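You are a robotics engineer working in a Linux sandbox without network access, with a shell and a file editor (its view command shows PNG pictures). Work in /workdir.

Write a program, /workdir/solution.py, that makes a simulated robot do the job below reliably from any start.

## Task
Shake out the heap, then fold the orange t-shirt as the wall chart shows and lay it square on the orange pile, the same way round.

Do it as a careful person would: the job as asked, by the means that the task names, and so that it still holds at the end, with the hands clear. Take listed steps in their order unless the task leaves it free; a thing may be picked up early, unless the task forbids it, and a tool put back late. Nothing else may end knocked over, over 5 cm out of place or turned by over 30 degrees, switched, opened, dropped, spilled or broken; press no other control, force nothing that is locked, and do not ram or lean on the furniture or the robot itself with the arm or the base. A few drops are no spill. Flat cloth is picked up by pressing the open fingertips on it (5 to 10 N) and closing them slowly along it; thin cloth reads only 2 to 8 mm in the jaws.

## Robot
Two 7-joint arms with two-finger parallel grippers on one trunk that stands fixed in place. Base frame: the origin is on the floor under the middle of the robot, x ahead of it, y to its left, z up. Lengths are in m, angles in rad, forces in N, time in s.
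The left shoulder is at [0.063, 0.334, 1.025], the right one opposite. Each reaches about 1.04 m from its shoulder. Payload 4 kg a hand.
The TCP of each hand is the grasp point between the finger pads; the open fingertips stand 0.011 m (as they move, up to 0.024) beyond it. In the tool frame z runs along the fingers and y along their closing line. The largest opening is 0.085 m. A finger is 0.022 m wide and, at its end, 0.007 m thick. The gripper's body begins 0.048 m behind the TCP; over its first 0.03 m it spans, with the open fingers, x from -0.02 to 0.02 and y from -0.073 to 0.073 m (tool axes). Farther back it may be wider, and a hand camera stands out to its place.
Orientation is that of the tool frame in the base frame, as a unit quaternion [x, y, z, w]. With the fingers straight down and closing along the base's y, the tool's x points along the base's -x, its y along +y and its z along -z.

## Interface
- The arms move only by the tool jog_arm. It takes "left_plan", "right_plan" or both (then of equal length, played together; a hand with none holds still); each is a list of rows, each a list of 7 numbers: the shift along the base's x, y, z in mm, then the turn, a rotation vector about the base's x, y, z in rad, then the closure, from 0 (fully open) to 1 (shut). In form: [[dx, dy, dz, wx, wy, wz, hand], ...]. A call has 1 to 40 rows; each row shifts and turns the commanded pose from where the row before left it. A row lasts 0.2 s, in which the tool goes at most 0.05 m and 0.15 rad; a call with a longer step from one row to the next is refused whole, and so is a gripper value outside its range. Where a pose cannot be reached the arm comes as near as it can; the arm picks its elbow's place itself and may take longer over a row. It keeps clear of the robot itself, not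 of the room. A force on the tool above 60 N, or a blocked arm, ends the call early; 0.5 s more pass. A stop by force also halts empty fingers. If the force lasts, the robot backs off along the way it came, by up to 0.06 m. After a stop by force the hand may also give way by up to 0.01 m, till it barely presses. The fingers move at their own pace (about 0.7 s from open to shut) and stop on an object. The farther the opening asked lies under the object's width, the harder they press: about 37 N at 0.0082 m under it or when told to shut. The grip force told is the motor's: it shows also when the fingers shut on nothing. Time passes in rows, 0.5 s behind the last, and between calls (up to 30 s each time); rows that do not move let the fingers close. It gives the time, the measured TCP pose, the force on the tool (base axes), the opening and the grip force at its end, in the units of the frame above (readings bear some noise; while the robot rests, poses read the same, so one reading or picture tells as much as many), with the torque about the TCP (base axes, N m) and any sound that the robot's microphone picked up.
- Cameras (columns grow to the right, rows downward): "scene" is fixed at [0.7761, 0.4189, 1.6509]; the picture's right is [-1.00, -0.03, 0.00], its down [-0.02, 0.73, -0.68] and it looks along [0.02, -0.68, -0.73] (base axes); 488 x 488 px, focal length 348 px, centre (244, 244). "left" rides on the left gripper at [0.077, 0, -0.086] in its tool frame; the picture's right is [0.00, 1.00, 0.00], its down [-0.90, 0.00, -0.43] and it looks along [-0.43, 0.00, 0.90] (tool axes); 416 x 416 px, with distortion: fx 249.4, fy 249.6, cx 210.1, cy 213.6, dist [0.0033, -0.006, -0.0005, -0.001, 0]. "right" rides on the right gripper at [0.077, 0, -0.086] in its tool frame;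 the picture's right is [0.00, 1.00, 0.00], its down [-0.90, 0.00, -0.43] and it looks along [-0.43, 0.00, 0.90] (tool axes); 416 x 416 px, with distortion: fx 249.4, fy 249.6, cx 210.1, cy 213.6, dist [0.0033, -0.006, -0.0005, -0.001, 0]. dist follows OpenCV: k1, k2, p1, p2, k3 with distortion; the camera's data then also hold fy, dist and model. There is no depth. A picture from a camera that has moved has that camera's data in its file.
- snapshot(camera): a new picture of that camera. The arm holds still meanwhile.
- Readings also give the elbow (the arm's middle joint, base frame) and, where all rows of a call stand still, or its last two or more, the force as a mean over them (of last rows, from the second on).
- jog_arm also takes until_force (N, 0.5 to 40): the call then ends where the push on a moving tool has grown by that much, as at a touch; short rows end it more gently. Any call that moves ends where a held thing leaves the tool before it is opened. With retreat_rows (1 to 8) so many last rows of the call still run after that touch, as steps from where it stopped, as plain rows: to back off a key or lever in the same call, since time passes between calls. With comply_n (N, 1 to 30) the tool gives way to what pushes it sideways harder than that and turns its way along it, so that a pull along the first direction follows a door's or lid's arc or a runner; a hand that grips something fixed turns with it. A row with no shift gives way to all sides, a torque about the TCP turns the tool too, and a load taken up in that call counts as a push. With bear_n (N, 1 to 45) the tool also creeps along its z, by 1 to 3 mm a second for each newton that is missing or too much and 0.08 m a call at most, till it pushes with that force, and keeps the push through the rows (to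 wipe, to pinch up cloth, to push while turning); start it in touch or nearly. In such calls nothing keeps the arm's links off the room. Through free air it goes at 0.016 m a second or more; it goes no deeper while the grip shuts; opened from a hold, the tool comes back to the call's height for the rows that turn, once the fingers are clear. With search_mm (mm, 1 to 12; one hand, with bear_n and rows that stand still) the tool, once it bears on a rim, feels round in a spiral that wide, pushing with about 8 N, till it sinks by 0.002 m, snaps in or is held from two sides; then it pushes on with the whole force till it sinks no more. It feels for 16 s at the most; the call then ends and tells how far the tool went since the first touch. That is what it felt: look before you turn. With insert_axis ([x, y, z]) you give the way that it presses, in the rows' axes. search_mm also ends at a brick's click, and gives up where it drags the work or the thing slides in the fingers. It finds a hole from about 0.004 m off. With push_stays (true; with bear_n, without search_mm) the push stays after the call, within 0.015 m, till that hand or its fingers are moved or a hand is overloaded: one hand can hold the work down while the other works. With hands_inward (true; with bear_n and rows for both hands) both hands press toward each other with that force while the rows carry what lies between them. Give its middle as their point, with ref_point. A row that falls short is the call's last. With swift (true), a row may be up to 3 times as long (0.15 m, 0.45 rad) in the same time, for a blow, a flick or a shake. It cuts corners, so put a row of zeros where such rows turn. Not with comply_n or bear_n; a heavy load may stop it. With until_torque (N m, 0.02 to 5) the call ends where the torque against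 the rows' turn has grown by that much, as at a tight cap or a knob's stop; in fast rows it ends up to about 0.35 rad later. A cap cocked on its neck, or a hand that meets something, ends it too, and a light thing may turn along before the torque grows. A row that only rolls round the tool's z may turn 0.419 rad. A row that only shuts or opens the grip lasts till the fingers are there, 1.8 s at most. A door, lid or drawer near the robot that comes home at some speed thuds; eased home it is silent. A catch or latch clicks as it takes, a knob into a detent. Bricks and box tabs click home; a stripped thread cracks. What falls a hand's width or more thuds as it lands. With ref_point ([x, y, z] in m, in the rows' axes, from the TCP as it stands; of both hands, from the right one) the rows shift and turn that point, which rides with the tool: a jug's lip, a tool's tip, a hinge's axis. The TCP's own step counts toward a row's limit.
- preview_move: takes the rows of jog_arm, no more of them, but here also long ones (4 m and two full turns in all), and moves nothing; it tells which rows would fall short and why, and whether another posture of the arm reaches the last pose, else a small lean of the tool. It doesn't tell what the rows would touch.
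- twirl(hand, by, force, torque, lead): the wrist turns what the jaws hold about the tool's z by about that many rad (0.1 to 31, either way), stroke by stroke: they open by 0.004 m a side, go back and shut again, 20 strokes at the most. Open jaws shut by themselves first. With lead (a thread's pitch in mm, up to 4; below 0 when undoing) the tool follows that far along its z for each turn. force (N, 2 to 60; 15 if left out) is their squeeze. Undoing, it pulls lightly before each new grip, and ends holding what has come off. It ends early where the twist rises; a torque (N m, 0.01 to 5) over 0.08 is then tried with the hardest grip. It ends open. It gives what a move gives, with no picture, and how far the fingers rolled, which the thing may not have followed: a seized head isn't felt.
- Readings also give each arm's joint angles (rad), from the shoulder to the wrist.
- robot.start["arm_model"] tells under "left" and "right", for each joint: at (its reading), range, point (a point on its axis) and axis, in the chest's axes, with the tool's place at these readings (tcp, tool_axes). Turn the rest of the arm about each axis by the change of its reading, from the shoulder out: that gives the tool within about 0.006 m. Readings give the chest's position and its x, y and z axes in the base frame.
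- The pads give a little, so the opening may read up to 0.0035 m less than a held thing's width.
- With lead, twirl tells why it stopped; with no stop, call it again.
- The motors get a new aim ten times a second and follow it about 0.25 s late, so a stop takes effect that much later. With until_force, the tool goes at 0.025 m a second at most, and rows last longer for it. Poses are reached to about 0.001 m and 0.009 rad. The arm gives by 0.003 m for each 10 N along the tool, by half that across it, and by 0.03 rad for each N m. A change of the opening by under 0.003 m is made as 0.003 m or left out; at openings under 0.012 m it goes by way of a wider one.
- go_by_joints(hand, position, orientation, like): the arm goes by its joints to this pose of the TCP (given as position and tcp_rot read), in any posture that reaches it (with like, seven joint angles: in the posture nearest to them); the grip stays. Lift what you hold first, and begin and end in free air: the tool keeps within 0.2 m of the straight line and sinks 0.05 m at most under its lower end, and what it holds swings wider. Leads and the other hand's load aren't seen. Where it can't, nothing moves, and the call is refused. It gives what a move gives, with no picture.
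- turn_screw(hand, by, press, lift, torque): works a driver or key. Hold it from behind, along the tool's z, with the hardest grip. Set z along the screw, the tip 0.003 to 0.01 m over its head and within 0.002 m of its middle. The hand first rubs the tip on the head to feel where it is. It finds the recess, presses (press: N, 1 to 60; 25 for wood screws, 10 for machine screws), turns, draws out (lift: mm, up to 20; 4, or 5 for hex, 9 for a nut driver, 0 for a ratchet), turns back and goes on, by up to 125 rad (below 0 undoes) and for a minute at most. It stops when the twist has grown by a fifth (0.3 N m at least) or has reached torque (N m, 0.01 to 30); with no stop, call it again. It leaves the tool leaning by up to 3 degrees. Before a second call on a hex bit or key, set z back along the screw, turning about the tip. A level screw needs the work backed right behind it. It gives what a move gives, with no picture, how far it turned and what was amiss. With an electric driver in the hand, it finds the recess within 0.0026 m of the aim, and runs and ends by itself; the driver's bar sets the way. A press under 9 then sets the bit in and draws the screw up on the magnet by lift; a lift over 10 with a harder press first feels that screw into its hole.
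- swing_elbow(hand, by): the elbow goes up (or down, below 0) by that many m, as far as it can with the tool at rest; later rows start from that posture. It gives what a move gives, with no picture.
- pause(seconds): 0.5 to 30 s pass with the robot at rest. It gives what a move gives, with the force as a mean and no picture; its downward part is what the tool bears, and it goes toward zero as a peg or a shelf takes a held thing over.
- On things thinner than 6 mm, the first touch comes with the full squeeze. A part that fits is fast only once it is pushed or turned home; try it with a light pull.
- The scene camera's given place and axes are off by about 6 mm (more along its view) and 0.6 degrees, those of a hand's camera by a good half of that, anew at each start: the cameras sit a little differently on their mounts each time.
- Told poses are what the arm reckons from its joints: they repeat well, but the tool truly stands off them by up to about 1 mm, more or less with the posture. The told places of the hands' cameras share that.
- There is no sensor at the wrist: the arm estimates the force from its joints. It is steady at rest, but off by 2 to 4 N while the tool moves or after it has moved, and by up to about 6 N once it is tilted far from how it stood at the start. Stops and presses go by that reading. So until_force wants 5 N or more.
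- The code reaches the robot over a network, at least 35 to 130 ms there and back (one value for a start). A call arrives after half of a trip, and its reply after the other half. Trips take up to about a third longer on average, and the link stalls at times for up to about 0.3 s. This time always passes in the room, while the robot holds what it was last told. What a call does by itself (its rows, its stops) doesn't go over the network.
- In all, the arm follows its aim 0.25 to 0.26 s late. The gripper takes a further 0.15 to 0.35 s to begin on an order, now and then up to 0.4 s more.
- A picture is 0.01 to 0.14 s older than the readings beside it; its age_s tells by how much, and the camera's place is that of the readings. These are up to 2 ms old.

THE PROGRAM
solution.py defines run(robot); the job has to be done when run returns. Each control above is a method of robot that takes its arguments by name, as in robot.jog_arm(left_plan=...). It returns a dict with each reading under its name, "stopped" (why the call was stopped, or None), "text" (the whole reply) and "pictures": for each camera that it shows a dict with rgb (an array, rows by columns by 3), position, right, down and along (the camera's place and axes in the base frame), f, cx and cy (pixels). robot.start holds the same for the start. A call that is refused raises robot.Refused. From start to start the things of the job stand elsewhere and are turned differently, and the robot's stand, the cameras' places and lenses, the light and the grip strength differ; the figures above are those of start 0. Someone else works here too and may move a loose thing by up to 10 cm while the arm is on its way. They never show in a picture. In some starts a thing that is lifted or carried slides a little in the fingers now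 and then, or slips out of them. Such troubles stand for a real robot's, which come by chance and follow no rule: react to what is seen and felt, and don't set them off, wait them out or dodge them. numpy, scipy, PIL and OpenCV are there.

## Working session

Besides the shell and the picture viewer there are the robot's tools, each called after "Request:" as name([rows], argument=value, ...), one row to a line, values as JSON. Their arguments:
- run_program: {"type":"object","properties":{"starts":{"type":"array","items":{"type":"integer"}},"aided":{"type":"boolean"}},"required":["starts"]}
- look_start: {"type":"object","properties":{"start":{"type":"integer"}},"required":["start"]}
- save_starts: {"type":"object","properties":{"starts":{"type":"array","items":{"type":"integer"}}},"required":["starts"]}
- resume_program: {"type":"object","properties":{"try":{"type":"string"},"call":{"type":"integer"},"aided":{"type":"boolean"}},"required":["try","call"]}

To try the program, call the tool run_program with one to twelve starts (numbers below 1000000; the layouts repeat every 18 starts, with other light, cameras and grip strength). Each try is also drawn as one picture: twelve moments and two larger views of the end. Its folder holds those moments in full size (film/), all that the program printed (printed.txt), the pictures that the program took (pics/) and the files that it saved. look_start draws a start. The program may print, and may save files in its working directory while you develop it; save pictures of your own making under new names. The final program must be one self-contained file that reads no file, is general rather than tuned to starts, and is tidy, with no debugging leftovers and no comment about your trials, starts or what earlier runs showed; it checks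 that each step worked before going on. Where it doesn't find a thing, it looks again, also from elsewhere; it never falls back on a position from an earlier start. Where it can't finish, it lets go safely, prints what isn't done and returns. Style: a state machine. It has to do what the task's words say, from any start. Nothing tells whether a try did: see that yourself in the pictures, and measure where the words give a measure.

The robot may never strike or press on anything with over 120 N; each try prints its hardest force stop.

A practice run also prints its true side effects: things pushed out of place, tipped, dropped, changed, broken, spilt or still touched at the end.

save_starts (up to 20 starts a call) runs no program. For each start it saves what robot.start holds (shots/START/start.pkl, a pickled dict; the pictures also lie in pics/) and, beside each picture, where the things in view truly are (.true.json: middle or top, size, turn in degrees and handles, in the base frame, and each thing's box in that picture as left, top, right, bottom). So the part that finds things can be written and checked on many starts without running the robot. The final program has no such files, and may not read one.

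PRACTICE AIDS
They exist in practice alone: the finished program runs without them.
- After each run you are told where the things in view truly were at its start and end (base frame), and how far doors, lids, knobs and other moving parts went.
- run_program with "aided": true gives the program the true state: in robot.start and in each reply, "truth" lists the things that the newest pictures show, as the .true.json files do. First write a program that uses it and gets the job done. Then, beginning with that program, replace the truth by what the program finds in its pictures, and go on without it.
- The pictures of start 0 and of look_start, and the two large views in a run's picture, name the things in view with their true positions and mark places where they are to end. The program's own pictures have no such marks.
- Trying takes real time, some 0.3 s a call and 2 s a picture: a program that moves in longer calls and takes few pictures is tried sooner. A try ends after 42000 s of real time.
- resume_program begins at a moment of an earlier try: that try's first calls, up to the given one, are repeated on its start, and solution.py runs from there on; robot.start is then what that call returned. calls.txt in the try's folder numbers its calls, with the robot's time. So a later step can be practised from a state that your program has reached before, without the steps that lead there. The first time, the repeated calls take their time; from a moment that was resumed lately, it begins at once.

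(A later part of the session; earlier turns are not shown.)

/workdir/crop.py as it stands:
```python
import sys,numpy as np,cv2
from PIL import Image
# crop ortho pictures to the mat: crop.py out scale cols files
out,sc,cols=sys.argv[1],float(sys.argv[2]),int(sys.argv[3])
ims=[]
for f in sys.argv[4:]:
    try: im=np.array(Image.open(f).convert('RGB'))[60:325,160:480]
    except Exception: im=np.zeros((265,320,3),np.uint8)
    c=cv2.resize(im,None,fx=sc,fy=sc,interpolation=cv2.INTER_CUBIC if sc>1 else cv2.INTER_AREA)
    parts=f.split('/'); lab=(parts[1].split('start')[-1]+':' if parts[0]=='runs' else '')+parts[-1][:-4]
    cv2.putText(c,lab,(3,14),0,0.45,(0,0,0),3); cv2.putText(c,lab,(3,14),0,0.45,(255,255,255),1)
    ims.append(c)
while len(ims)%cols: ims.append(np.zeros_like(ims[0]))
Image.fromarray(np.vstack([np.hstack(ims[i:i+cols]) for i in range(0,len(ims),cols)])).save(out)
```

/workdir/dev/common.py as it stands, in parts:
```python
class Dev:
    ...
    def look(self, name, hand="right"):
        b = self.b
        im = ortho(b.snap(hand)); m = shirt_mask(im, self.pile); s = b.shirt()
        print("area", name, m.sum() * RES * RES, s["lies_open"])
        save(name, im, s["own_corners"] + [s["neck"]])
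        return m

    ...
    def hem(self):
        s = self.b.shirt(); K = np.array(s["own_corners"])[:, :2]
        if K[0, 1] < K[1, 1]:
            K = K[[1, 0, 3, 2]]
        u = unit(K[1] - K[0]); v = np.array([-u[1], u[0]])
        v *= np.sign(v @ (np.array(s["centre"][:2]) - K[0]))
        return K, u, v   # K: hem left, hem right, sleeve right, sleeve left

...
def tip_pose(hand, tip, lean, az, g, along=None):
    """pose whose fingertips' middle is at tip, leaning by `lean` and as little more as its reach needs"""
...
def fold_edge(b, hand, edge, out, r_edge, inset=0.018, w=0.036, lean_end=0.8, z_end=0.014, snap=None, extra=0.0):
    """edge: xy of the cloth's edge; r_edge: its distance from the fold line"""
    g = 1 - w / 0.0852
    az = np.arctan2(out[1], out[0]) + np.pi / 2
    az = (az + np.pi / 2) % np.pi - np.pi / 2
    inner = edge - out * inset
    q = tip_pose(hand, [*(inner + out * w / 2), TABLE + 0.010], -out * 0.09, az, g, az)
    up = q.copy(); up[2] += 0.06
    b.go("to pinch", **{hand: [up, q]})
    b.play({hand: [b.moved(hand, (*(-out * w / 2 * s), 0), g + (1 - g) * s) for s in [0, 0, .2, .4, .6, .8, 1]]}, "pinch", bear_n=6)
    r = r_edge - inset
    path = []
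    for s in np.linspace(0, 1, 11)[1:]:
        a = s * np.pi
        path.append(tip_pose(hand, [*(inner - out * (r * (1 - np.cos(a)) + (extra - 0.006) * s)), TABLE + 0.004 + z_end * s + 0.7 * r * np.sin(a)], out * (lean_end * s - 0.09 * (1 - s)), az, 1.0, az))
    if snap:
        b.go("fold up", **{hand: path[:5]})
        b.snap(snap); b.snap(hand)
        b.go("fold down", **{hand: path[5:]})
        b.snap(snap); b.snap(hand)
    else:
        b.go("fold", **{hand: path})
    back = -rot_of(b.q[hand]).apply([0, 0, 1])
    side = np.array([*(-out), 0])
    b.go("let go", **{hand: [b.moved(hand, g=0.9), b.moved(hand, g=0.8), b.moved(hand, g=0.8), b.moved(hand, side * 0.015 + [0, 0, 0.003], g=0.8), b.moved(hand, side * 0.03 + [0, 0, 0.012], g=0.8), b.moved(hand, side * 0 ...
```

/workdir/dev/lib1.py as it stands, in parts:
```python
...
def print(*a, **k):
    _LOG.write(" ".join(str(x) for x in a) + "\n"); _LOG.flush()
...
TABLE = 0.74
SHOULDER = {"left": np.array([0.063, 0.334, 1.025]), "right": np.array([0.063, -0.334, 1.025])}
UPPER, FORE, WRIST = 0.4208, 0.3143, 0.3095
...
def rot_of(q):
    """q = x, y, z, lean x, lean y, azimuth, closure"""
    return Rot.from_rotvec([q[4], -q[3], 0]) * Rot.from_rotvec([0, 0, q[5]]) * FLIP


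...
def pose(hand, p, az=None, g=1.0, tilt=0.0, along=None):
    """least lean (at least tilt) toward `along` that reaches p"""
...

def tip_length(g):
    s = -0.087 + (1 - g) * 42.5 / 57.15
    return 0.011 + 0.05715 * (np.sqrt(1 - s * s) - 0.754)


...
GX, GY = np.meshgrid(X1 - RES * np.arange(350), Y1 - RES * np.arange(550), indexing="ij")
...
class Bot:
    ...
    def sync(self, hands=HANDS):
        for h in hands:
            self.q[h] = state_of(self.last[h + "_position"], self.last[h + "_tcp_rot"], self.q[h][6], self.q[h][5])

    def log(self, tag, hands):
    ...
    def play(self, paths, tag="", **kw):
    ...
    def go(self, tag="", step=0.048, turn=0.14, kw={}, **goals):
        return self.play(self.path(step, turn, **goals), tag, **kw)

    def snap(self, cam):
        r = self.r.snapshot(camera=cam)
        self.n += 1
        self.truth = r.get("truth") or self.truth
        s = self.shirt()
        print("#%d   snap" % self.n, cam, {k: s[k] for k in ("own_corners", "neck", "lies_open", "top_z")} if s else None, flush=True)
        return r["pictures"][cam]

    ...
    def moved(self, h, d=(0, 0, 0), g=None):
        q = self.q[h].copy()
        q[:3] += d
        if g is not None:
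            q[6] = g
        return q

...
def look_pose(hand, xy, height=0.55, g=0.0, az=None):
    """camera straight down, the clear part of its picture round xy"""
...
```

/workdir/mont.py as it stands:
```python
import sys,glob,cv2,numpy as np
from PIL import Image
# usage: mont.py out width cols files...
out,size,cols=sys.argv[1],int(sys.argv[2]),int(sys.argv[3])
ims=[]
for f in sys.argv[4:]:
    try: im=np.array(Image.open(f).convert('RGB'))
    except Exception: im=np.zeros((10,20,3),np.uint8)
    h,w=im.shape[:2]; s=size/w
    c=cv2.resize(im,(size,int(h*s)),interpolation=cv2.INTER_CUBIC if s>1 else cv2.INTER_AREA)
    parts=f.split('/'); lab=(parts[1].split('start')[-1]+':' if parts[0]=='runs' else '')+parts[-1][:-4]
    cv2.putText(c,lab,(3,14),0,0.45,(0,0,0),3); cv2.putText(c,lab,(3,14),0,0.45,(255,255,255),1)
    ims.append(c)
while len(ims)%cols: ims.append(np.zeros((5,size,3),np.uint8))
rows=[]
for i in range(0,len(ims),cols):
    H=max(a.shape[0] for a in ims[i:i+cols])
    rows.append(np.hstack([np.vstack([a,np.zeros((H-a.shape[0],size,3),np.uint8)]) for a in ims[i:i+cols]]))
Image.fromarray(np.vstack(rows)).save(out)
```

```bash
cd /workdir; R=runs/008_start1; cut -c1-170 $R/log.txt | grep -v "^  *[lr] .*xx" | head -90; ls $R/pics; python crop.py /tmp/b.png 1.2 4 $R/f1sleeve.png $R/f1hem.png $R/f2sleeve.png $R/f2hem.png; python mont.py /tmp/a.png 400 4 $(ls $R/pics/*.png | sed -n 2,5p)
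```

```text
wall 22:32:29
#1 [   1.6 real   90.2 sim] look
       r [0.4084, -0.3897, 1.1089] err [-0.001  0.    -0.   ] F [-0.7, -0.6, -1.4] w 0.0848 q [-0.3 -0.2  0.   1.9 -0.1  1.   0.3]
       l [0.6186, 0.0786, 0.8606] err [-0.001 -0.001  0.001] F [1.4, 0.7, 3.4] w 0.0852 q [-0.2  0.9 -0.5  1.4 -0.5  0.8  1.8]
#2   snap right {'own_corners': [[0.78, -0.244, 0.742], [0.781, -0.538, 0.753], [0.431, -0.61, 0.745], [0.431, -0.232, 0.745]], 'neck': [0.386, -0.401, 0.716], 'lies_open
area f0 0.129892 0.9
body (np.float64(-0.008101993949423394), np.float64(0.29391666715263387)) (np.float64(-0.010428511103665881), np.float64(0.30533156710824466)) (np.float64(-0.041088197694
#3 [  10.9 real   93.8 sim] to pinch
       r [0.4742, -0.2057, 0.7735] err [-0.001  0.     0.   ] F [-1.1, 0.4, -0.3] w 0.0364 q [ 0.2  0.7 -0.2  1.9  0.4  0.6 -0.7]
#4 [  27.1 real   95.8 sim] pinch
       r [0.4757, -0.2229, 0.7677] err [ 0.001  0.001 -0.006] F [-2.8, 3.2, 7.9] w 0.0024 q [ 0.2  0.7 -0.2  1.9  0.4  0.6 -0.6]
#5 [  42.1 real   97.5 sim] fold up
       r [0.4741, -0.3084, 0.8219] err [-0.001 -0.002 -0.005] F [0.4, 1.9, -1.6] w 0.0019 q [-0.6  0.7 -0.6  1.9  0.1  0.7  0.1]
#6   snap left {'own_corners': [[0.78, -0.244, 0.742], [0.781, -0.538, 0.753], [0.431, -0.61, 0.745], [0.432, -0.285, 0.787]], 'neck': [0.388, -0.401, 0.715], 'lies_open'
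#7   snap right {'own_corners': [[0.78, -0.244, 0.745], [0.781, -0.538, 0.753], [0.431, -0.61, 0.745], [0.432, -0.286, 0.787]], 'neck': [0.389, -0.401, 0.715], 'lies_open
#8 [  56.9 real   99.6 sim] fold down
       r [0.4739, -0.389, 0.7713] err [-0.002 -0.002 -0.004] F [0.4, 3.3, -3.4] w 0.0019 q [-1.   1.2 -0.8  1.6 -0.   1.   0.5]
#9   snap left {'own_corners': [[0.786, -0.304, 0.754], [0.781, -0.537, 0.753], [0.431, -0.61, 0.745], [0.433, -0.353, 0.756]], 'neck': [0.389, -0.402, 0.715], 'lies_open
#10   snap right {'own_corners': [[0.786, -0.305, 0.754], [0.781, -0.537, 0.753], [0.431, -0.61, 0.745], [0.433, -0.353, 0.756]], 'neck': [0.389, -0.402, 0.715], 'lies_op
#11 [  72.9 real  103.2 sim] let go
       r [0.4741, -0.4287, 0.8502] err [-0.002 -0.002 -0.005] F [1.3, 2.8, -1.6] w 0.0173 q [-1.1  1.  -0.8  1.5 -0.   1.2  0.5]
#12 [  74.5 real  106.2 sim] look
       r [0.4073, -0.3914, 1.1048] err [-0.002 -0.001 -0.004] F [0.5, -0.4, -2.4] w 0.0852 q [-1.5 -0.3 -0.8  1.9 -0.6  1.2  0.8]
#13   snap right {'own_corners': [[0.786, -0.303, 0.755], [0.781, -0.537, 0.753], [0.431, -0.61, 0.745], [0.434, -0.351, 0.756]], 'neck': [0.389, -0.402, 0.715], 'lies_op
area f1sleeve 0.107636 0.75
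#14 [  77.7 real  110.3 sim] to pinch
       r [0.7531, -0.2356, 0.7696] err [-0.002 -0.002 -0.004] F [-0.4, 1.4, -1.6] w 0.036 q [-2.8 -1.4 -2.2  0.5 -0.9  1.5  0.1]
#15 [  79.2 real  112.3 sim] pinch
       r [0.7533, -0.2536, 0.7642] err [-0.002 -0.002 -0.009] F [-0.5, 3.6, 3.6] w 0.0 q [-2.8 -1.4 -2.2  0.6 -0.9  1.5  0.1]
#16 [  81.0 real  114.8 sim] fold
      ! right hand out of reach, approached as far as the arm can: row 6 (row 6: joint 1 at its end (1 is at the shoulder); short by 0.013 m and 0.07 rad)
       r [0.7547, -0.3091, 0.8043] err [0.002 0.048 0.029] F [0.4, 2.4, -0.5] w 0.0 q [-3.1 -1.4 -1.8  0.6 -1.6  1.8  0.4]
#17 [  82.5 real  117.4 sim] let go
      ! right hand out of reach, approached as far as the arm can: row 4 (row 4: joint 1 at its end (1 is at the shoulder); short by 0.009 m and 0.0 rad)
       r [0.754, -0.315, 0.8049] err [-0.001  0.034 -0.079] F [1.2, 0.5, -4.0] w 0.0168 q [-3.1 -1.5 -1.4  0.6 -2.   1.9  0.4]
#18 [  84.2 real  120.2 sim] look
       r [0.4087, -0.3896, 1.1094] err [-0.  0.  0.] F [1.6, 1.9, -1.1] w 0.0852 q [-2.2 -0.8 -0.8  1.9 -1.   1.7  1.4]
#19   snap right {'own_corners': [[0.786, -0.303, 0.755], [0.781, -0.537, 0.753], [0.431, -0.61, 0.745], [0.434, -0.351, 0.756]], 'neck': [0.389, -0.402, 0.715], 'lies_op
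area f1hem 0.10734 0.75
#20 [  86.2 real  122.8 sim] to pinch
      ! right hand out of reach, approached as far as the arm can: row 8 (row 8: joint 1 at its end (1 is at the shoulder); short by 0.042 m and 0.052 rad)
       r [0.4685, -0.5774, 0.8659] err [-0.008  0.025  0.092] F [0.9, 0.1, -1.5] w 0.0355 q [-3.1 -1.2 -1.5  1.6 -1.2  1.7  1.6]
#21 [  87.4 real  124.9 sim] pinch
       r [0.4691, -0.5586, 0.8586] err [ 0.001  0.001 -0.007] F [-0.5, 0.0, -0.8] w 0.0 q [-3.  -1.2 -1.5  1.7 -1.2  1.6  1.6]
#22 [  90.6 real  127.7 sim] fold
       r [0.4751, -0.3756, 0.7759] err [-0.    -0.     0.001] F [-2.8, -1.4, -0.5] w 0.0 q [-2.  -1.8 -1.3  1.8 -1.2  1.4  0.7]
#23 [ 103.5 real  131.3 sim] let go
       r [0.4749, -0.3351, 0.8548] err [-0.     0.    -0.001] F [-2.8, -2.2, -1.6] w 0.0168 q [-2.  -1.7 -1.2  1.8 -1.   1.5  0.7]
#24 [ 105.1 real  134.1 sim] look
       r [0.4088, -0.3881, 1.1091] err [-0.     0.002 -0.   ] F [0.6, -0.2, -1.9] w 0.0852 q [-2.1 -0.7 -0.8  1.9 -0.9  1.6  1.3]
#25   snap right {'own_corners': [[0.786, -0.303, 0.755], [0.781, -0.537, 0.753], [0.431, -0.61, 0.745], [0.433, -0.344, 0.755]], 'neck': [0.389, -0.402, 0.715], 'lies_op
area f2sleeve 0.10788400000000001 0.75
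#26 [ 107.7 real  138.0 sim] to pinch
      ! right hand out of reach, approached as far as the arm can: row 9 (row 9: joint 1 at its end (1 is at the shoulder); short by 0.038 m and 0.035 rad)
       r [0.6908, -0.5123, 0.8841] err [-0.063  0.03   0.111] F [-0.7, 0.4, 0.7] w 0.0408 q [-3.1 -1.3 -1.5  1.  -1.5  1.7  0.9]
#27 [ 109.2 real  140.2 sim] pinch
       r [0.6925, -0.4935, 0.8714] err [ 0.002  0.001 -0.013] F [-0.5, -0.2, -3.6] w 0.0 q [-3.  -1.3 -1.5  1.  -1.5  1.7  0.9]
#28 [ 109.9 real  141.2 sim] fold
      ! right hand out of reach, approached as far as the arm can: row 2 (row 2: joint 1 at its end (1 is at the shoulder); short by 0.036 m and 0.035 rad)
       r [0.7127, -0.5013, 0.8406] err [-0.043 -0.068  0.065] F [-0.7, -0.4, -2.0] w 0.0 q [-3.1 -1.4 -1.6  0.9 -1.5  1.7  0.8]
#29 [ 111.5 real  144.1 sim] let go
       r [0.7128, -0.4614, 0.92] err [ 0.    -0.    -0.001] F [-0.9, 0.1, -2.7] w 0.0168 q [-3.  -1.2 -1.5  0.9 -1.5  1.8  0.7]
#30 [ 112.8 real  146.3 sim] look
       r [0.4088, -0.39, 1.1087] err [-0.     0.    -0.001] F [1.1, 1.1, -2.1] w 0.0848 q [-2.2 -0.8 -0.8  1.9 -1.   1.7  1.4]
#31   snap right {'own_corners': [[0.786, -0.303, 0.755], [0.781, -0.537, 0.753], [0.431, -0.61, 0.745], [0.433, -0.344, 0.755]], 'neck': [0.389, -0.402, 0.715], 'lies_op
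area f2hem 0.10773600000000001 0.75
041_right.json
041_right.png
043_right.json
043_right.png
048_left.json
048_left.png
049_right.json
049_right.png
052_left.json
052_left.png
053_right.json
053_right.png
057_right.json
057_right.png
065_right.json
065_right.png
072_right.json
072_right.png
080_right.json
080_right.png
```

View /tmp/b.png

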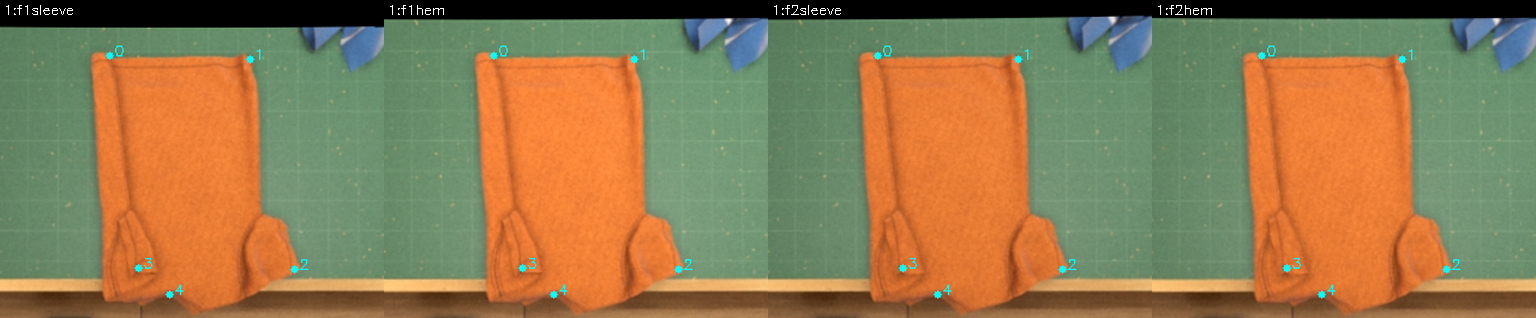

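View /tmp/a.png

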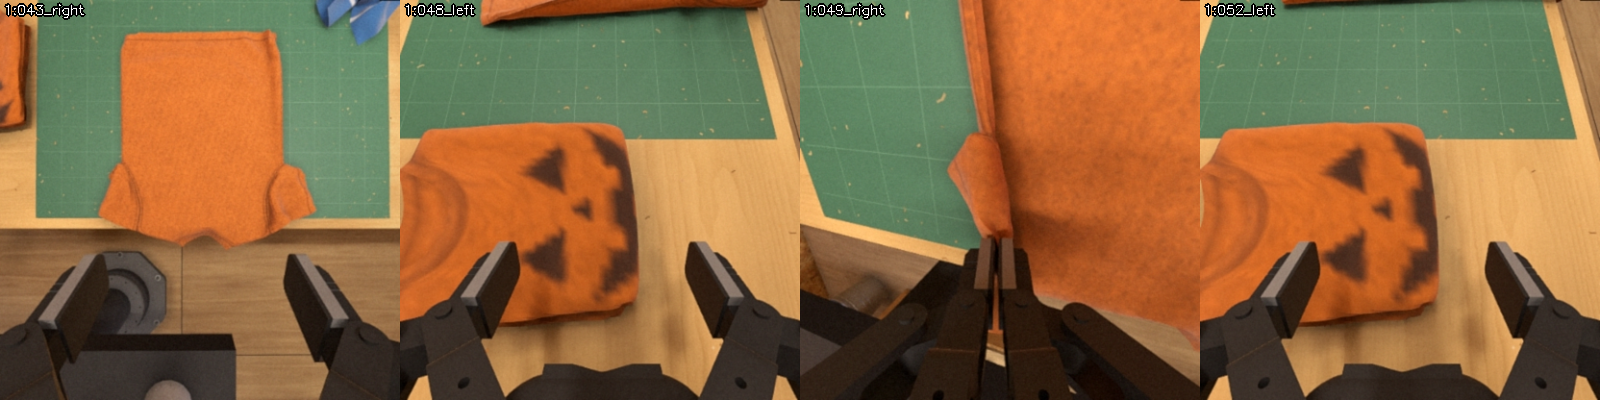

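```bash
cd /workdir; python -c "
import pickle,json
s=pickle.load(open('shots/1/start.pkl','rb'))
print(s.keys())
for h in ('left','right'):
    print(h, json.dumps(s['arm_model'][h]))
print(s['chest position'], s['chest axes'])
for i in range(18):
    s=pickle.load(open('shots/%d/start.pkl'%i,'rb')); print(i,s['chest position'],s['left_joint angles'],s['right_joint angles'])
"
```

```text
dict_keys(['stopped', 'text', 'clock', 'left_position', 'left_tcp_rot', 'left_ft_force', 'left_ft_torque', 'left_grip_width', 'left_finger_force', 'left_joint angles', 'left_elbow', 'right_position', 'right_tcp_rot', 'right_ft_force', 'right_ft_torque', 'right_grip_width', 'right_finger_force', 'right_joint angles', 'right_elbow', 'chest position', 'chest axes', 'pictures', 'arm_model'])
left {"at": [0.90757, 0.42953, 0.06859, 1.30411, -0.02705, 1.40778, 2.29965], "range": [[-3.05433, 3.05433], [-2.19911, 2.19911], [-3.05433, 3.05433], [0.03491, 2.53073], [-3.05433, 3.05433], [-2.04204, 2.04204], [-3.05433, 3.05433]], "point": [[0.06, 0.33, -0.1284], [0.0642, 0.3333, 0.0], [0.1232, 0.2682, 0.1913], [0.1724, 0.195, 0.3824], [0.3048, 0.0375, 0.3486], [0.3744, -0.0405, 0.3315], [0.3747, -0.0406, 0.1641]], "axis": [[0.0, 0.0, -1.0], [0.788, 0.6157, 0.0], [0.2564, -0.3281, 0.9092], [0.7478, 0.6634, 0.0285], [0.6584, -0.7352, -0.1611], [0.7452, 0.6669, 0.0018], [0.0022, 0.0002, -1.0]], "slides": [false, false, false, false, false, false, false], "tcp": [0.375, -0.0406, 0.022], "tool_axes": [[-1.0, -0.0012, -0.0022], [-0.0012, 1.0, 0.0002], [0.0022, 0.0002, -1.0]]}
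right {"at": [-0.18989, 0.48869, 0.55205, 1.38021, -0.25552, 1.34338, -2.39477], "range": [[-3.05433, 3.05433], [-2.19911, 2.19911], [-3.05433, 3.05433], [0.03491, 2.53073], [-3.05433, 3.05433], [-2.04204, 2.04204], [-3.05433, 3.05433]], "point": [[0.06, -0.33, -0.1284], [0.059, -0.3353, 0.0], [0.1548, -0.3602, 0.1857], [0.2557, -0.374, 0.3699], [0.4087, -0.5072, 0.3214], [0.4845, -0.5772, 0.2975], [0.4846, -0.5771, 0.1301]], "axis": [[0.0, 0.0, 1.0], [0.1887, 0.982, 0.0], [-0.4611, 0.0886, -0.8829], [0.6154, 0.7487, -0.2463], [-0.715, 0.6618, 0.2253], [0.6793, 0.7339, -0.0001], [-0.0001, 0.0001, 1.0]], "slides": [false, false, false, false, false, false, false], "tcp": [0.4847, -0.5771, -0.012], "tool_axes": [[-1.0, -0.0001, -0.0001], [-0.0001, 1.0, -0.0001], [0.0001, -0.0001, -1.0]]}
[-0.0, -0.0002, 1.0248] [[1.0, 0.0, 0.0], [0.0, 1.0, 0.0], [0.0, 0.0, 1.0]]
0 [0.0, -0.0001, 1.0248] [0.611, 0.445, -0.361, 1.401, 0.161, 1.325, 2.168] [-0.452, 0.009, 0.077, 1.761, 0.0, 1.372, -2.613]
1 [-0.0, -0.0002, 1.0248] [0.908, 0.429, 0.068, 1.304, -0.028, 1.408, 2.3] [-0.19, 0.489, 0.552, 1.381, -0.255, 1.344, -2.395]
2 [-0.0001, 0.0001, 1.0248] [0.586, 0.815, -0.262, 0.557, 0.194, 1.784, 2.412] [-0.003, 0.173, 0.592, 1.48, -0.096, 1.518, -2.546]
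3 [0.0, -0.0001, 1.0248] [0.632, 0.466, -0.368, 1.358, 0.168, 1.347, 2.14] [0.155, 0.171, 0.667, 1.48, -0.103, 1.527, -2.632]
4 [0.0002, 0.0, 1.0248] [0.937, 0.635, 0.307, 1.047, -0.182, 1.484, 2.471] [-0.52, 0.0, 0.035, 1.747, 0.0, 1.395, -2.585]
5 [0.0001, 0.0, 1.0248] [0.944, 0.428, 0.126, 1.286, -0.052, 1.429, 2.318] [0.459, 0.265, 1.042, 1.482, -0.229, 1.525, -2.564]
6 [0.0001, -0.0001, 1.0247] [0.902, 0.628, 0.318, 0.771, -0.188, 1.759, 2.464] [-0.346, 0.377, 0.447, 1.328, -0.161, 1.471, -2.36]
7 [0.0001, -0.0001, 1.0249] [0.641, 0.752, 0.058, 0.616, -0.04, 1.773, 2.534] [-0.218, 0.473, 0.524, 1.393, -0.236, 1.337, -2.393]
8 [-0.0001, -0.0001, 1.0248] [0.908, 0.41, 0.105, 1.393, -0.042, 1.34, 2.339] [0.01, 0.466, 0.784, 1.316, -0.325, 1.487, -2.396]
9 [0.0001, -0.0002, 1.0249] [0.867, 0.627, 0.171, 0.934, -0.101, 1.588, 2.412] [-0.311, 0.333, 0.422, 1.426, -0.136, 1.41, -2.407]
10 [0.0, 0.0, 1.0248] [0.578, 0.768, -0.18, 0.677, 0.126, 1.703, 2.449] [-0.026, 0.152, 0.531, 1.82, -0.082, 1.192, -2.559]
11 [-0.0, 0.0001, 1.0248] [0.567, 0.428, -0.4, 1.398, 0.166, 1.347, 2.171] [-0.29, 0.435, 0.503, 1.395, -0.209, 1.363, -2.346]
12 [-0.0, -0.0001, 1.025] [0.906, 0.422, 0.066, 1.276, -0.03, 1.445, 2.302] [0.269, 0.328, 0.939, 1.367, -0.262, 1.578, -2.498]
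13 [-0.0, 0.0001, 1.0247] [0.738, 0.86, 0.073, 0.642, -0.054, 1.642, 2.447] [0.232, 0.264, 0.855, 1.435, -0.197, 1.534, -2.529]
14 [0.0001, -0.0002, 1.0247] [0.915, 0.433, 0.08, 1.342, -0.035, 1.365, 2.306] [0.037, 0.325, 0.677, 1.419, -0.202, 1.468, -2.506]
15 [0.0, -0.0001, 1.0247] [0.826, 0.635, 0.11, 0.749, -0.066, 1.759, 2.391] [-0.003, 0.091, 0.504, 1.864, -0.047, 1.199, -2.616]
16 [-0.0, 0.0001, 1.0249] [0.576, 0.803, -0.26, 0.545, 0.192, 1.81, 2.429] [-0.36, 0.463, 0.419, 1.4, -0.187, 1.319, -2.353]
17 [0.0001, 0.0002, 1.0248] [0.826, 0.674, 0.033, 0.703, -0.023, 1.765, 2.339] [-0.035, 0.361, 0.693, 1.401, -0.229, 1.461, -2.423]
```

```bash
cd /workdir; python - <<'EOF'
s=open('dev/lib1.py').read()
s=s.replace('''def tip_length(g):''','''def posture(hand, q, near=None):
    """joint angles, elbow straight up, that roughly reach q"""
    T = rot_of(q)
    w = q[:3] - WRIST * T.apply([0, 0, 1]) - SHOULDER[hand]
    d = min(np.linalg.norm(w), UPPER + FORE - 0.002)
    az = np.arctan2(w[1], w[0])
    q2 = np.arctan2(np.hypot(w[0], w[1]), w[2]) - np.arccos((UPPER ** 2 + d * d - FORE ** 2) / (2 * UPPER * d))
    q4 = np.pi - np.arccos((UPPER ** 2 + FORE ** 2 - d * d) / (2 * UPPER * FORE))
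    M = (Rot.from_euler("ZY", [az, q2 + q4]).inv() * T * Rot.from_rotvec([0, 0, np.pi])).as_matrix()
    q5 = np.arctan2(M[1, 2], M[0, 2]); q6 = np.arccos(np.clip(M[2, 2], -1, 1)); q7 = np.arctan2(M[2, 1], -M[2, 0])
    if abs(q5) > 2.0:
        q5, q6, q7 = q5 - np.pi * np.sign(q5), -q6, q7 - np.pi * np.sign(q7)
    s = 1 if hand == "left" else -1
    return [float(v) for v in (-s * az, q2, 0, q4, s * q5, q6, s * q7)]


def tip_length(g):''')
s=s.replace('''    def snap(self, cam):''','''    def travel(self, hand, q, tag="travel"):
        like = posture(hand, q)
        try:
            self.last = self.r.go_by_joints(hand=hand, position=[float(v) for v in q[:3]], orientation=[float(v) for v in rot_of(q).as_quat()], like=like)
        except self.r.Refused as e:
            print("      ! refused", e)
            return self.go(tag, **{hand: [q]})
        self.q[hand] = np.r_[q[:6], self.q[hand][6]]
        self.log(tag + " like " + str(np.round(like, 1)), [hand])
        if self.last["stopped"]:
            self.sync([hand])

    def snap(self, cam):''')
open('dev/lib1.py','w').write(s)
s=open('dev/common.py').read()
s=s.replace('''    up = q.copy(); up[2] += 0.06
    b.go("to pinch", **{hand: [up, q]})
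    b.play({hand: [b.moved(hand, (*(-out''','''    up = q.copy(); up[2] += 0.10
    b.travel(hand, up)
    b.go("to pinch", **{hand: [up, q]})
    b.play({hand: [b.moved(hand, (*(-out''')
open('dev/common.py','w').write(s)
EOF
cat > dev/e6.py <<'EOF'

def run(robot):
    D = Dev(robot); b = D.b
    D.LOOK = look_pose("right", (0.60, -0.39), 0.48)
    K, u, v = D.hem()      # u: left -> right along the hem, v: hem -> collar
    b.go("look", right=[D.LOOK], left=[pose("left", [0.60, 0.06, 0.87], -1.57, 0.0, 1.4)])
    m = D.look("f0")
    P = np.stack([GX[m], GY[m]], -1)
    U, V = (P - K[0]) @ u, (P - K[0]) @ v
    def ext(v0, v1):
        k = (V > v0) & (V < v1)
        return U[k].min(), U[k].max()
    mid = np.mean(ext(0.05, 0.2))
    for side, i in ((-1, 0), (1, 1)):
        for name, vv, snap in (("hem", 0.03, "left"), ("sleeve", 0.305, None)):
            e = ext(vv - 0.01, vv + 0.01)[i]
            fold_edge(b, "right", K[0] + u * e + v * vv, u * side, abs(e - mid) - 0.092, snap=snap if side < 0 else None, extra=0.006)
            b.travel("right", D.LOOK)
            m = D.look("f%d%s" % (i + 1, name))
            P = np.stack([GX[m], GY[m]], -1)
            U, V = (P - K[0]) @ u, (P - K[0]) @ v
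            print("width", [np.round(np.array(ext(x, x + 0.02)) - mid, 3).tolist() for x in (0.01, 0.1, 0.2, 0.3, 0.36)])
EOF
cat dev/lib1.py dev/common.py dev/e6.py > solution.py
```

```text
(no output)
```

Request:
resume_program(try="007_start1", call=28, aided=true)

```text
start 1: the program ran to its end; ended at 172 s after 35 calls; force stops 0; side effects: none; picture: runs/009_start1/film.png
truly, at the start (base frame, m): orange t-shirt middle [0.521, -0.337, 0.775], its own corners (two of the hem, then the upper outer ends) [[0.528, -0.293, 0.741], [0.548, -0.343, 0.742], [0.531, -0.453, 0.741], [0.463, -0.297, 0.741]], the middle of its top edge [0.52, -0.367, 0.796], 18% lying open; pumpkin lid middle [0.686, -0.865, 0.777], turned -90.0 degrees; folded orange t-shirt middle [0.701, 0.025, 0.771], turned -87.0 degrees
truly, at the end (base frame, m): orange t-shirt middle [0.565, -0.4, 0.746], its own corners (two of the hem, then the upper outer ends) [[0.774, -0.354, 0.756], [0.77, -0.431, 0.761], [0.482, -0.602, 0.743], [0.447, -0.335, 0.754]], the middle of its top edge [0.38, -0.381, 0.72], 66% lying open; folded orange t-shirt middle [0.701, 0.025, 0.771], turned -87.0 degrees; folded orange t-shirt middle [0.712, 0.031, 0.75], turned -89.0 degrees
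```

```bash
cd /workdir; R=runs/009_start1; grep -v snap $R/log.txt | cut -c1-170 | head -70; python crop.py /tmp/b.png 1.2 4 $R/f1hem.png $R/f1sleeve.png $R/f2hem.png $R/f2sleeve.png; python mont.py /tmp/a.png 384 4 $(ls $R/pics/*.png | sed -n 3,6p); python mont.py /tmp/c.png 1536 1 /tmp/b.png /tmp/a.png
```

```text
wall 22:38:41
#1 [   2.2 real   91.1 sim] look
       r [0.408, -0.3902, 1.1097] err [-0.001 -0.     0.   ] F [0.1, -1.3, -2.2] w 0.0848 q [-0.3 -0.2  0.   1.9 -0.1  1.   0.3]
       l [0.5985, 0.0591, 0.8704] err [-0.001 -0.001  0.   ] F [-0.5, 0.1, 6.4] w 0.0852 q [-0.5  1.3 -0.7  1.5 -0.9  1.   2.4]
area f0 0.12976 0.9
#3 [   5.6 real   95.9 sim] travel like [ 0.2  1.2  0.   0.5  0.1  1.5 -0.2]
       r [0.7497, -0.232, 0.8734] err [-0. -0. -0.] F [-1.4, -0.2, -1.4] w 0.0848 q [ 0.2  1.2  0.   0.4  0.1  1.6 -0.2]
#4 [   8.7 real   98.1 sim] to pinch
       r [0.7499, -0.2324, 0.7737] err [-0.    -0.001  0.   ] F [-1.6, 0.5, -1.9] w 0.0364 q [ 0.2  1.2  0.   0.6  0.1  1.3 -0.2]
#5 [  20.3 real  100.1 sim] pinch
       r [0.7513, -0.2491, 0.7657] err [ 0.001  0.001 -0.008] F [-1.1, 2.9, 5.5] w 0.0019 q [ 0.2  1.2  0.   0.6  0.1  1.3 -0.2]
#6 [  32.3 real  101.7 sim] fold up
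       r [0.7482, -0.3091, 0.8007] err [-0.002 -0.002 -0.006] F [0.7, 1.1, -2.2] w 0.0019 q [-0.2  1.2 -0.2  0.6 -0.1  1.4  0.1]
#9 [  50.2 real  104.4 sim] fold down
       r [0.7473, -0.3646, 0.7693] err [-0.001 -0.001 -0.006] F [0.1, 1.8, -1.2] w 0.0019 q [-0.4  1.5 -0.4  0.4 -0.3  1.5  0.4]
#12 [  65.9 real  107.3 sim] let go
       r [0.7476, -0.4051, 0.8484] err [-0.001 -0.002 -0.007] F [2.7, 3.1, -1.8] w 0.0173 q [-0.4  1.5 -0.4  0.2 -0.4  1.7  0.3]
#13 [  69.0 real  112.5 sim] travel like [-0.3 -0.2  0.   1.9 -0.1  1.   0.3]
       r [0.4089, -0.3898, 1.1094] err [-0.  0.  0.] F [-0.3, 0.1, -1.5] w 0.0173 q [-0.3 -0.2  0.   1.9 -0.1  1.   0.3]
area f1hem 0.118176 0.82
width [[-0.085, 0.149], [-0.107, 0.157], [-0.127, 0.159], [-0.196, 0.212], [-0.16, 0.198]]
#15 [  71.7 real  116.5 sim] travel like [ 0.4  0.5  0.   1.8  0.1  0.9 -0.5]
       r [0.4742, -0.1961, 0.8741] err [-0.001 -0.     0.001] F [-2.1, -0.6, -0.4] w 0.0173 q [ 0.4  0.5 -0.   1.8  0.1  0.9 -0.4]
#16 [  74.4 real  118.3 sim] to pinch
       r [0.4743, -0.1955, 0.7737] err [-0.001  0.     0.   ] F [-3.0, 0.8, -2.2] w 0.036 q [ 0.4  0.7  0.   1.9  0.1  0.6 -0.5]
#17 [  88.8 real  120.3 sim] pinch
       r [0.4752, -0.2135, 0.7673] err [ 0.     0.    -0.006] F [0.3, 3.5, 4.8] w 0.0019 q [ 0.3  0.7  0.   1.9  0.1  0.6 -0.4]
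#18 [ 109.9 real  122.9 sim] fold
       r [0.4754, -0.4027, 0.7723] err [-0.    -0.001 -0.003] F [1.3, 2.2, -1.6] w 0.0019 q [-0.9  1.1 -0.5  1.6 -0.2  1.   0.7]
#19 [ 125.9 real  126.5 sim] let go
       r [0.4761, -0.4421, 0.8515] err [ 0.    -0.001 -0.004] F [1.2, 3.2, -2.0] w 0.0168 q [-1.   0.9 -0.5  1.5 -0.2  1.2  0.7]
#20 [ 127.9 real  130.2 sim] travel like [-0.3 -0.2  0.   1.9 -0.1  1.   0.3]
       r [0.4094, -0.3895, 1.1091] err [ 0.     0.001 -0.   ] F [-0.2, -0.1, -1.2] w 0.0168 q [-0.3 -0.2  0.   1.9 -0.1  1.   0.3]
area f1sleeve 0.10536 0.74
width [[-0.085, 0.149], [-0.105, 0.157], [-0.105, 0.159], [-0.098, 0.212], [-0.092, 0.2]]
#22 [ 131.2 real  135.2 sim] travel like [-0.3  1.2  0.   0.4 -0.1  1.5  0.4]
       r [0.7491, -0.5462, 0.873] err [-0. -0. -0.] F [1.0, -1.1, -1.4] w 0.0168 q [-0.4  1.2  0.   0.3 -0.1  1.6  0.4]
#23 [ 137.1 real  137.8 sim] to pinch
       r [0.7489, -0.5458, 0.7739] err [-0.     0.     0.001] F [-0.9, 0.3, -1.7] w 0.0355 q [-0.3  1.3  0.   0.5 -0.1  1.3  0.4]
#24 [ 150.0 real  139.8 sim] pinch
       r [0.7518, -0.5288, 0.7661] err [ 0.003 -0.001 -0.007] F [-0.9, 0.0, 2.5] w 0.0032 q [-0.3  1.3  0.   0.6 -0.1  1.3  0.4]
#25 [ 170.2 real  142.6 sim] fold
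       r [0.7495, -0.4194, 0.7703] err [-0.001  0.002 -0.005] F [-1.7, -2.4, -2.4] w 0.0032 q [ 0.3  1.4  0.5  0.6  0.3  1.3 -0.3]
#26 [ 210.1 real  150.0 sim] let go
       r [0.7489, -0.3799, 0.8501] err [-0.002  0.002 -0.005] F [-3.1, -1.4, -0.9] w 0.0173 q [ 0.4  1.3  0.5  0.5  0.3  1.5 -0.2]
#27 [ 212.7 real  154.7 sim] travel like [-0.3 -0.2  0.   1.9 -0.1  1.   0.3]
       r [0.4091, -0.3897, 1.1099] err [-0.     0.     0.001] F [-0.6, -1.3, -1.0] w 0.0173 q [-0.2 -0.2  0.1  1.9 -0.1  1.   0.3]
area f2hem 0.089532 0.64
width [[-0.087, 0.083], [-0.105, 0.089], [-0.105, 0.115], [-0.098, 0.214], [-0.092, 0.164]]
#29 [ 214.9 real  157.8 sim] travel like [-0.6  0.7  0.   1.5 -0.1  1.   0.7]
       r [0.4762, -0.6128, 0.8737] err [-0.    -0.001  0.   ] F [-0.8, 2.2, -1.7] w 0.0173 q [-0.6  0.7  0.   1.5 -0.1  1.   0.7]
#30 [ 216.9 real  159.9 sim] to pinch
       r [0.4769, -0.6124, 0.7737] err [ 0.001 -0.     0.   ] F [-0.6, 0.0, -1.7] w 0.036 q [-0.6  0.8  0.   1.6 -0.1  0.8  0.7]
#31 [ 227.5 real  161.9 sim] pinch
       r [0.4773, -0.5945, 0.7654] err [ 0.001 -0.    -0.008] F [-1.0, -1.7, 3.8] w 0.0 q [-0.6  0.8  0.   1.6 -0.1  0.8  0.7]
#32 [ 236.7 real  164.7 sim] fold
       r [0.4746, -0.3558, 0.7713] err [-0.001  0.002 -0.004] F [-2.9, -1.9, -1.5] w 0.0 q [ 0.8  1.   0.6  1.8  0.3  0.8 -0.7]
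#33 [ 274.0 real  167.7 sim] let go
       r [0.4742, -0.3154, 0.8513] err [-0.001  0.002 -0.004] F [-3.4, -2.0, -2.7] w 0.0168 q [ 0.9  0.8  0.6  1.8  0.3  1.  -0.6]
#34 [ 278.1 real  171.4 sim] travel like [-0.3 -0.2  0.   1.9 -0.1  1.   0.3]
       r [0.4096, -0.3899, 1.1098] err [0.    0.    0.001] F [0.5, -0.9, -2.5] w 0.0168 q [-0.2 -0.2  0.   1.9 -0.1  1.   0.3]
area f2sleeve 0.091836 0.66
width [[-0.089, 0.087], [-0.111, 0.087], [-0.117, 0.105], [-0.114, 0.206], [-0.112, 0.158]]
```

View /tmp/c.png

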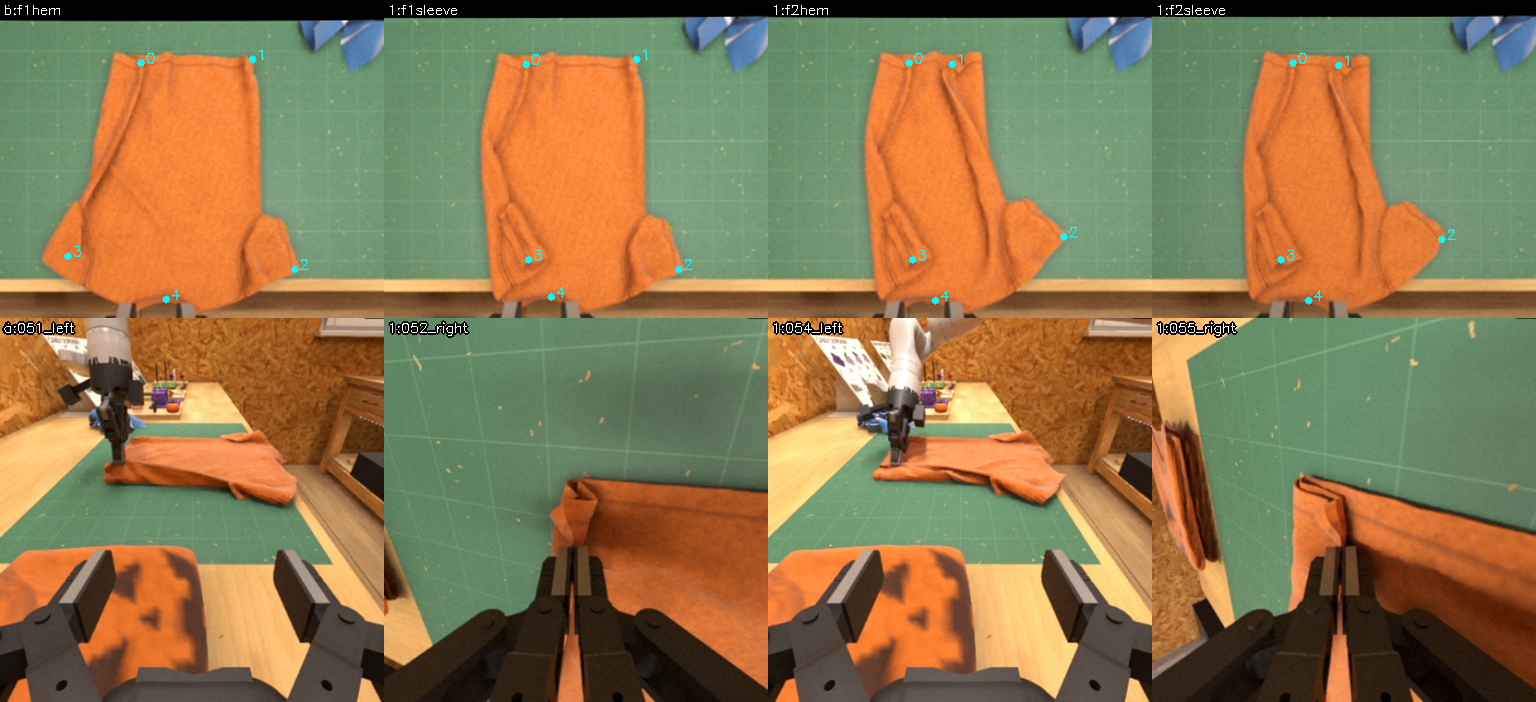

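```bash
cd /workdir; cat >> dev/common.py <<'EOF'


def fold_side(b, hand, edge, out, r_edge, slide=(0, 0), inset=0.034, w=0.046, lean_end=0.7, z_end=0.018, snap=None, rise=0.02, extra=0.0):
    g = 1 - w / 0.0852
    az = np.arctan2(out[1], out[0]) + np.pi / 2
    az = (az + np.pi / 2) % np.pi - np.pi / 2
    inner = edge - out * inset
    q = tip_pose(hand, [*(inner + out * w / 2), TABLE + 0.010], -out * 0.06, az, g, az)
    up = q.copy(); up[2] += 0.10
    b.travel(hand, up)
    b.go("to pinch", **{hand: [up, q]})
    b.play({hand: [b.moved(hand, (*(-out * w / 2 * s), 0), g + (1 - g) * s) for s in [0, 0, .2, .4, .6, .8, 1]]}, "pinch", bear_n=7)
    r = r_edge - inset
    def at(s, h):
        return tip_pose(hand, [*(inner + (-out * (2 * r + extra) + np.asarray(slide)) * s), TABLE + h], out * (lean_end * s - 0.06 * (1 - s)), az, 1.0, az)
    path = [at(0, rise), at(0.2, rise + 0.5 * r), at(0.45, rise + r), at(0.6, rise + r), at(0.85, rise + 0.55 * r), at(1, z_end)]
    if snap:
        b.go("fold up", step=0.03, **{hand: path[:3]})
        b.snap(snap); b.snap(hand)
        b.go("fold down", step=0.03, **{hand: path[3:]})
        b.snap(snap); b.snap(hand)
    else:
        b.go("fold", step=0.03, **{hand: path})
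    side = np.array([*(-out), 0])
    b.go("let go", **{hand: [b.moved(hand, g=0.85), b.moved(hand, g=0.7), b.moved(hand, g=0.7), b.moved(hand, side * 0.015 + [0, 0, 0.006], g=0.7), b.moved(hand, side * 0.03 + [0, 0, 0.02], g=0.7), b.moved(hand, side * 0.04 + [0, 0, 0.09], g=0.0)]})
EOF
cat > dev/e6.py <<'EOF'

def run(robot):
    D = Dev(robot); b = D.b
    D.LOOK = look_pose("right", (0.60, -0.39), 0.48)
    K, u, v = D.hem()      # u: left -> right along the hem, v: hem -> collar
    b.go("look", right=[D.LOOK], left=[pose("left", [0.60, 0.06, 0.87], -1.57, 0.0, 1.4)])
    m = D.look("f0")
    P = np.stack([GX[m], GY[m]], -1)
    U, V = (P - K[0]) @ u, (P - K[0]) @ v
    def ext(v0, v1):
        k = (V > v0) & (V < v1)
        return U[k].min(), U[k].max()
    mid = np.mean(ext(0.05, 0.2))
    for side, i in ((-1, 0), (1, 1)):
        vv = 0.29
        e = ext(vv - 0.005, vv + 0.005)[i]
        fold_side(b, "right", K[0] + u * e + v * vv, u * side, abs(e - mid) - 0.092, slide=v * 0.012, snap="left" if side < 0 else None, extra=0.005)
        b.travel("right", D.LOOK)
        m = D.look("f%d" % (i + 1))
        P = np.stack([GX[m], GY[m]], -1)
        U, V = (P - K[0]) @ u, (P - K[0]) @ v
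        print("width", [np.round(np.array(ext(x, x + 0.02)) - mid, 3).tolist() for x in (0.01, 0.1, 0.2, 0.3, 0.36)])
    b.snap("left")
EOF
cat dev/lib1.py dev/common.py dev/e6.py > solution.py
```

```text
(no output)
```

Request:
resume_program(try="007_start1", call=28, aided=true)

```text
start 1: the program ran to its end; ended at 127 s after 22 calls; force stops 0; side effects: none; picture: runs/010_start1/film.png
truly, at the start (base frame, m): orange t-shirt middle [0.521, -0.337, 0.775], its own corners (two of the hem, then the upper outer ends) [[0.528, -0.293, 0.741], [0.548, -0.343, 0.742], [0.531, -0.453, 0.741], [0.463, -0.297, 0.741]], the middle of its top edge [0.52, -0.367, 0.796], 18% lying open; pumpkin lid middle [0.686, -0.865, 0.777], turned -90.0 degrees; folded orange t-shirt middle [0.701, 0.025, 0.771], turned -87.0 degrees
truly, at the end (base frame, m): orange t-shirt middle [0.551, -0.388, 0.748], its own corners (two of the hem, then the upper outer ends) [[0.742, -0.243, 0.742], [0.733, -0.536, 0.753], [0.443, -0.361, 0.779], [0.427, -0.335, 0.758]], the middle of its top edge [0.385, -0.393, 0.715], 57% lying open; folded orange t-shirt middle [0.701, 0.025, 0.771], turned -87.0 degrees; folded orange t-shirt middle [0.712, 0.031, 0.75], turned -89.0 degrees
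```

```bash
cd /workdir; R=runs/010_start1; grep -A1 -E "pinch$|width|!" $R/log.txt | cut -c1-130 | head -70; python crop.py /tmp/b.png 1.2 4 $R/f1.png $R/f2.png; python mont.py /tmp/a.png 384 4 $(ls $R/pics/*.png | sed -n '3,6p'); python mont.py /tmp/c.png 1536 1 /tmp/b.png /tmp/a.png
```

```text
#4 [   7.3 real   96.1 sim] to pinch
       r [0.4897, -0.2235, 0.7721] err [-0.  0. -0.] F [-1.0, 0.0, -2.0] w 0.046 q [ 0.3  0.7  0.   1.8  0.1  0.6 -0.4]
#5 [  26.3 real   98.2 sim] pinch
       r [0.491, -0.2464, 0.7659] err [ 0.001  0.    -0.006] F [-0.9, 1.3, 5.3] w 0.0065 q [ 0.2  0.7  0.   1.9  0.1  0.6 -0.3]
--
width [[-0.123, 0.147], [-0.131, 0.157], [-0.083, 0.159], [-0.088, 0.212], [-0.094, 0.198]]
#15 [ 127.7 real  112.5 sim] travel like [-0.6  0.6  0.   1.6 -0.1  1.   0.6]
--
#16 [ 131.9 real  114.7 sim] to pinch
       r [0.4908, -0.5867, 0.7726] err [-0. -0.  0.] F [-0.9, 1.5, -0.3] w 0.046 q [-0.6  0.8 -0.   1.6 -0.1  0.8  0.6]
#17 [ 161.9 real  118.0 sim] pinch
       r [0.493, -0.5612, 0.7654] err [ 0.002  0.002 -0.007] F [-1.9, 1.6, 12.1] w 0.0065 q [-0.5  0.8 -0.   1.7 -0.1  0.7  0.6]
--
width [[-0.123, 0.095], [-0.131, 0.127], [-0.089, 0.081], [-0.098, 0.088], [-0.106, 0.092]]
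#22   snap left {'own_corners': [[0.742, -0.243, 0.742], [0.733, -0.536, 0.753], [0.443, -0.361, 0.779], [0.427, -0.335, 0.758]], 
```

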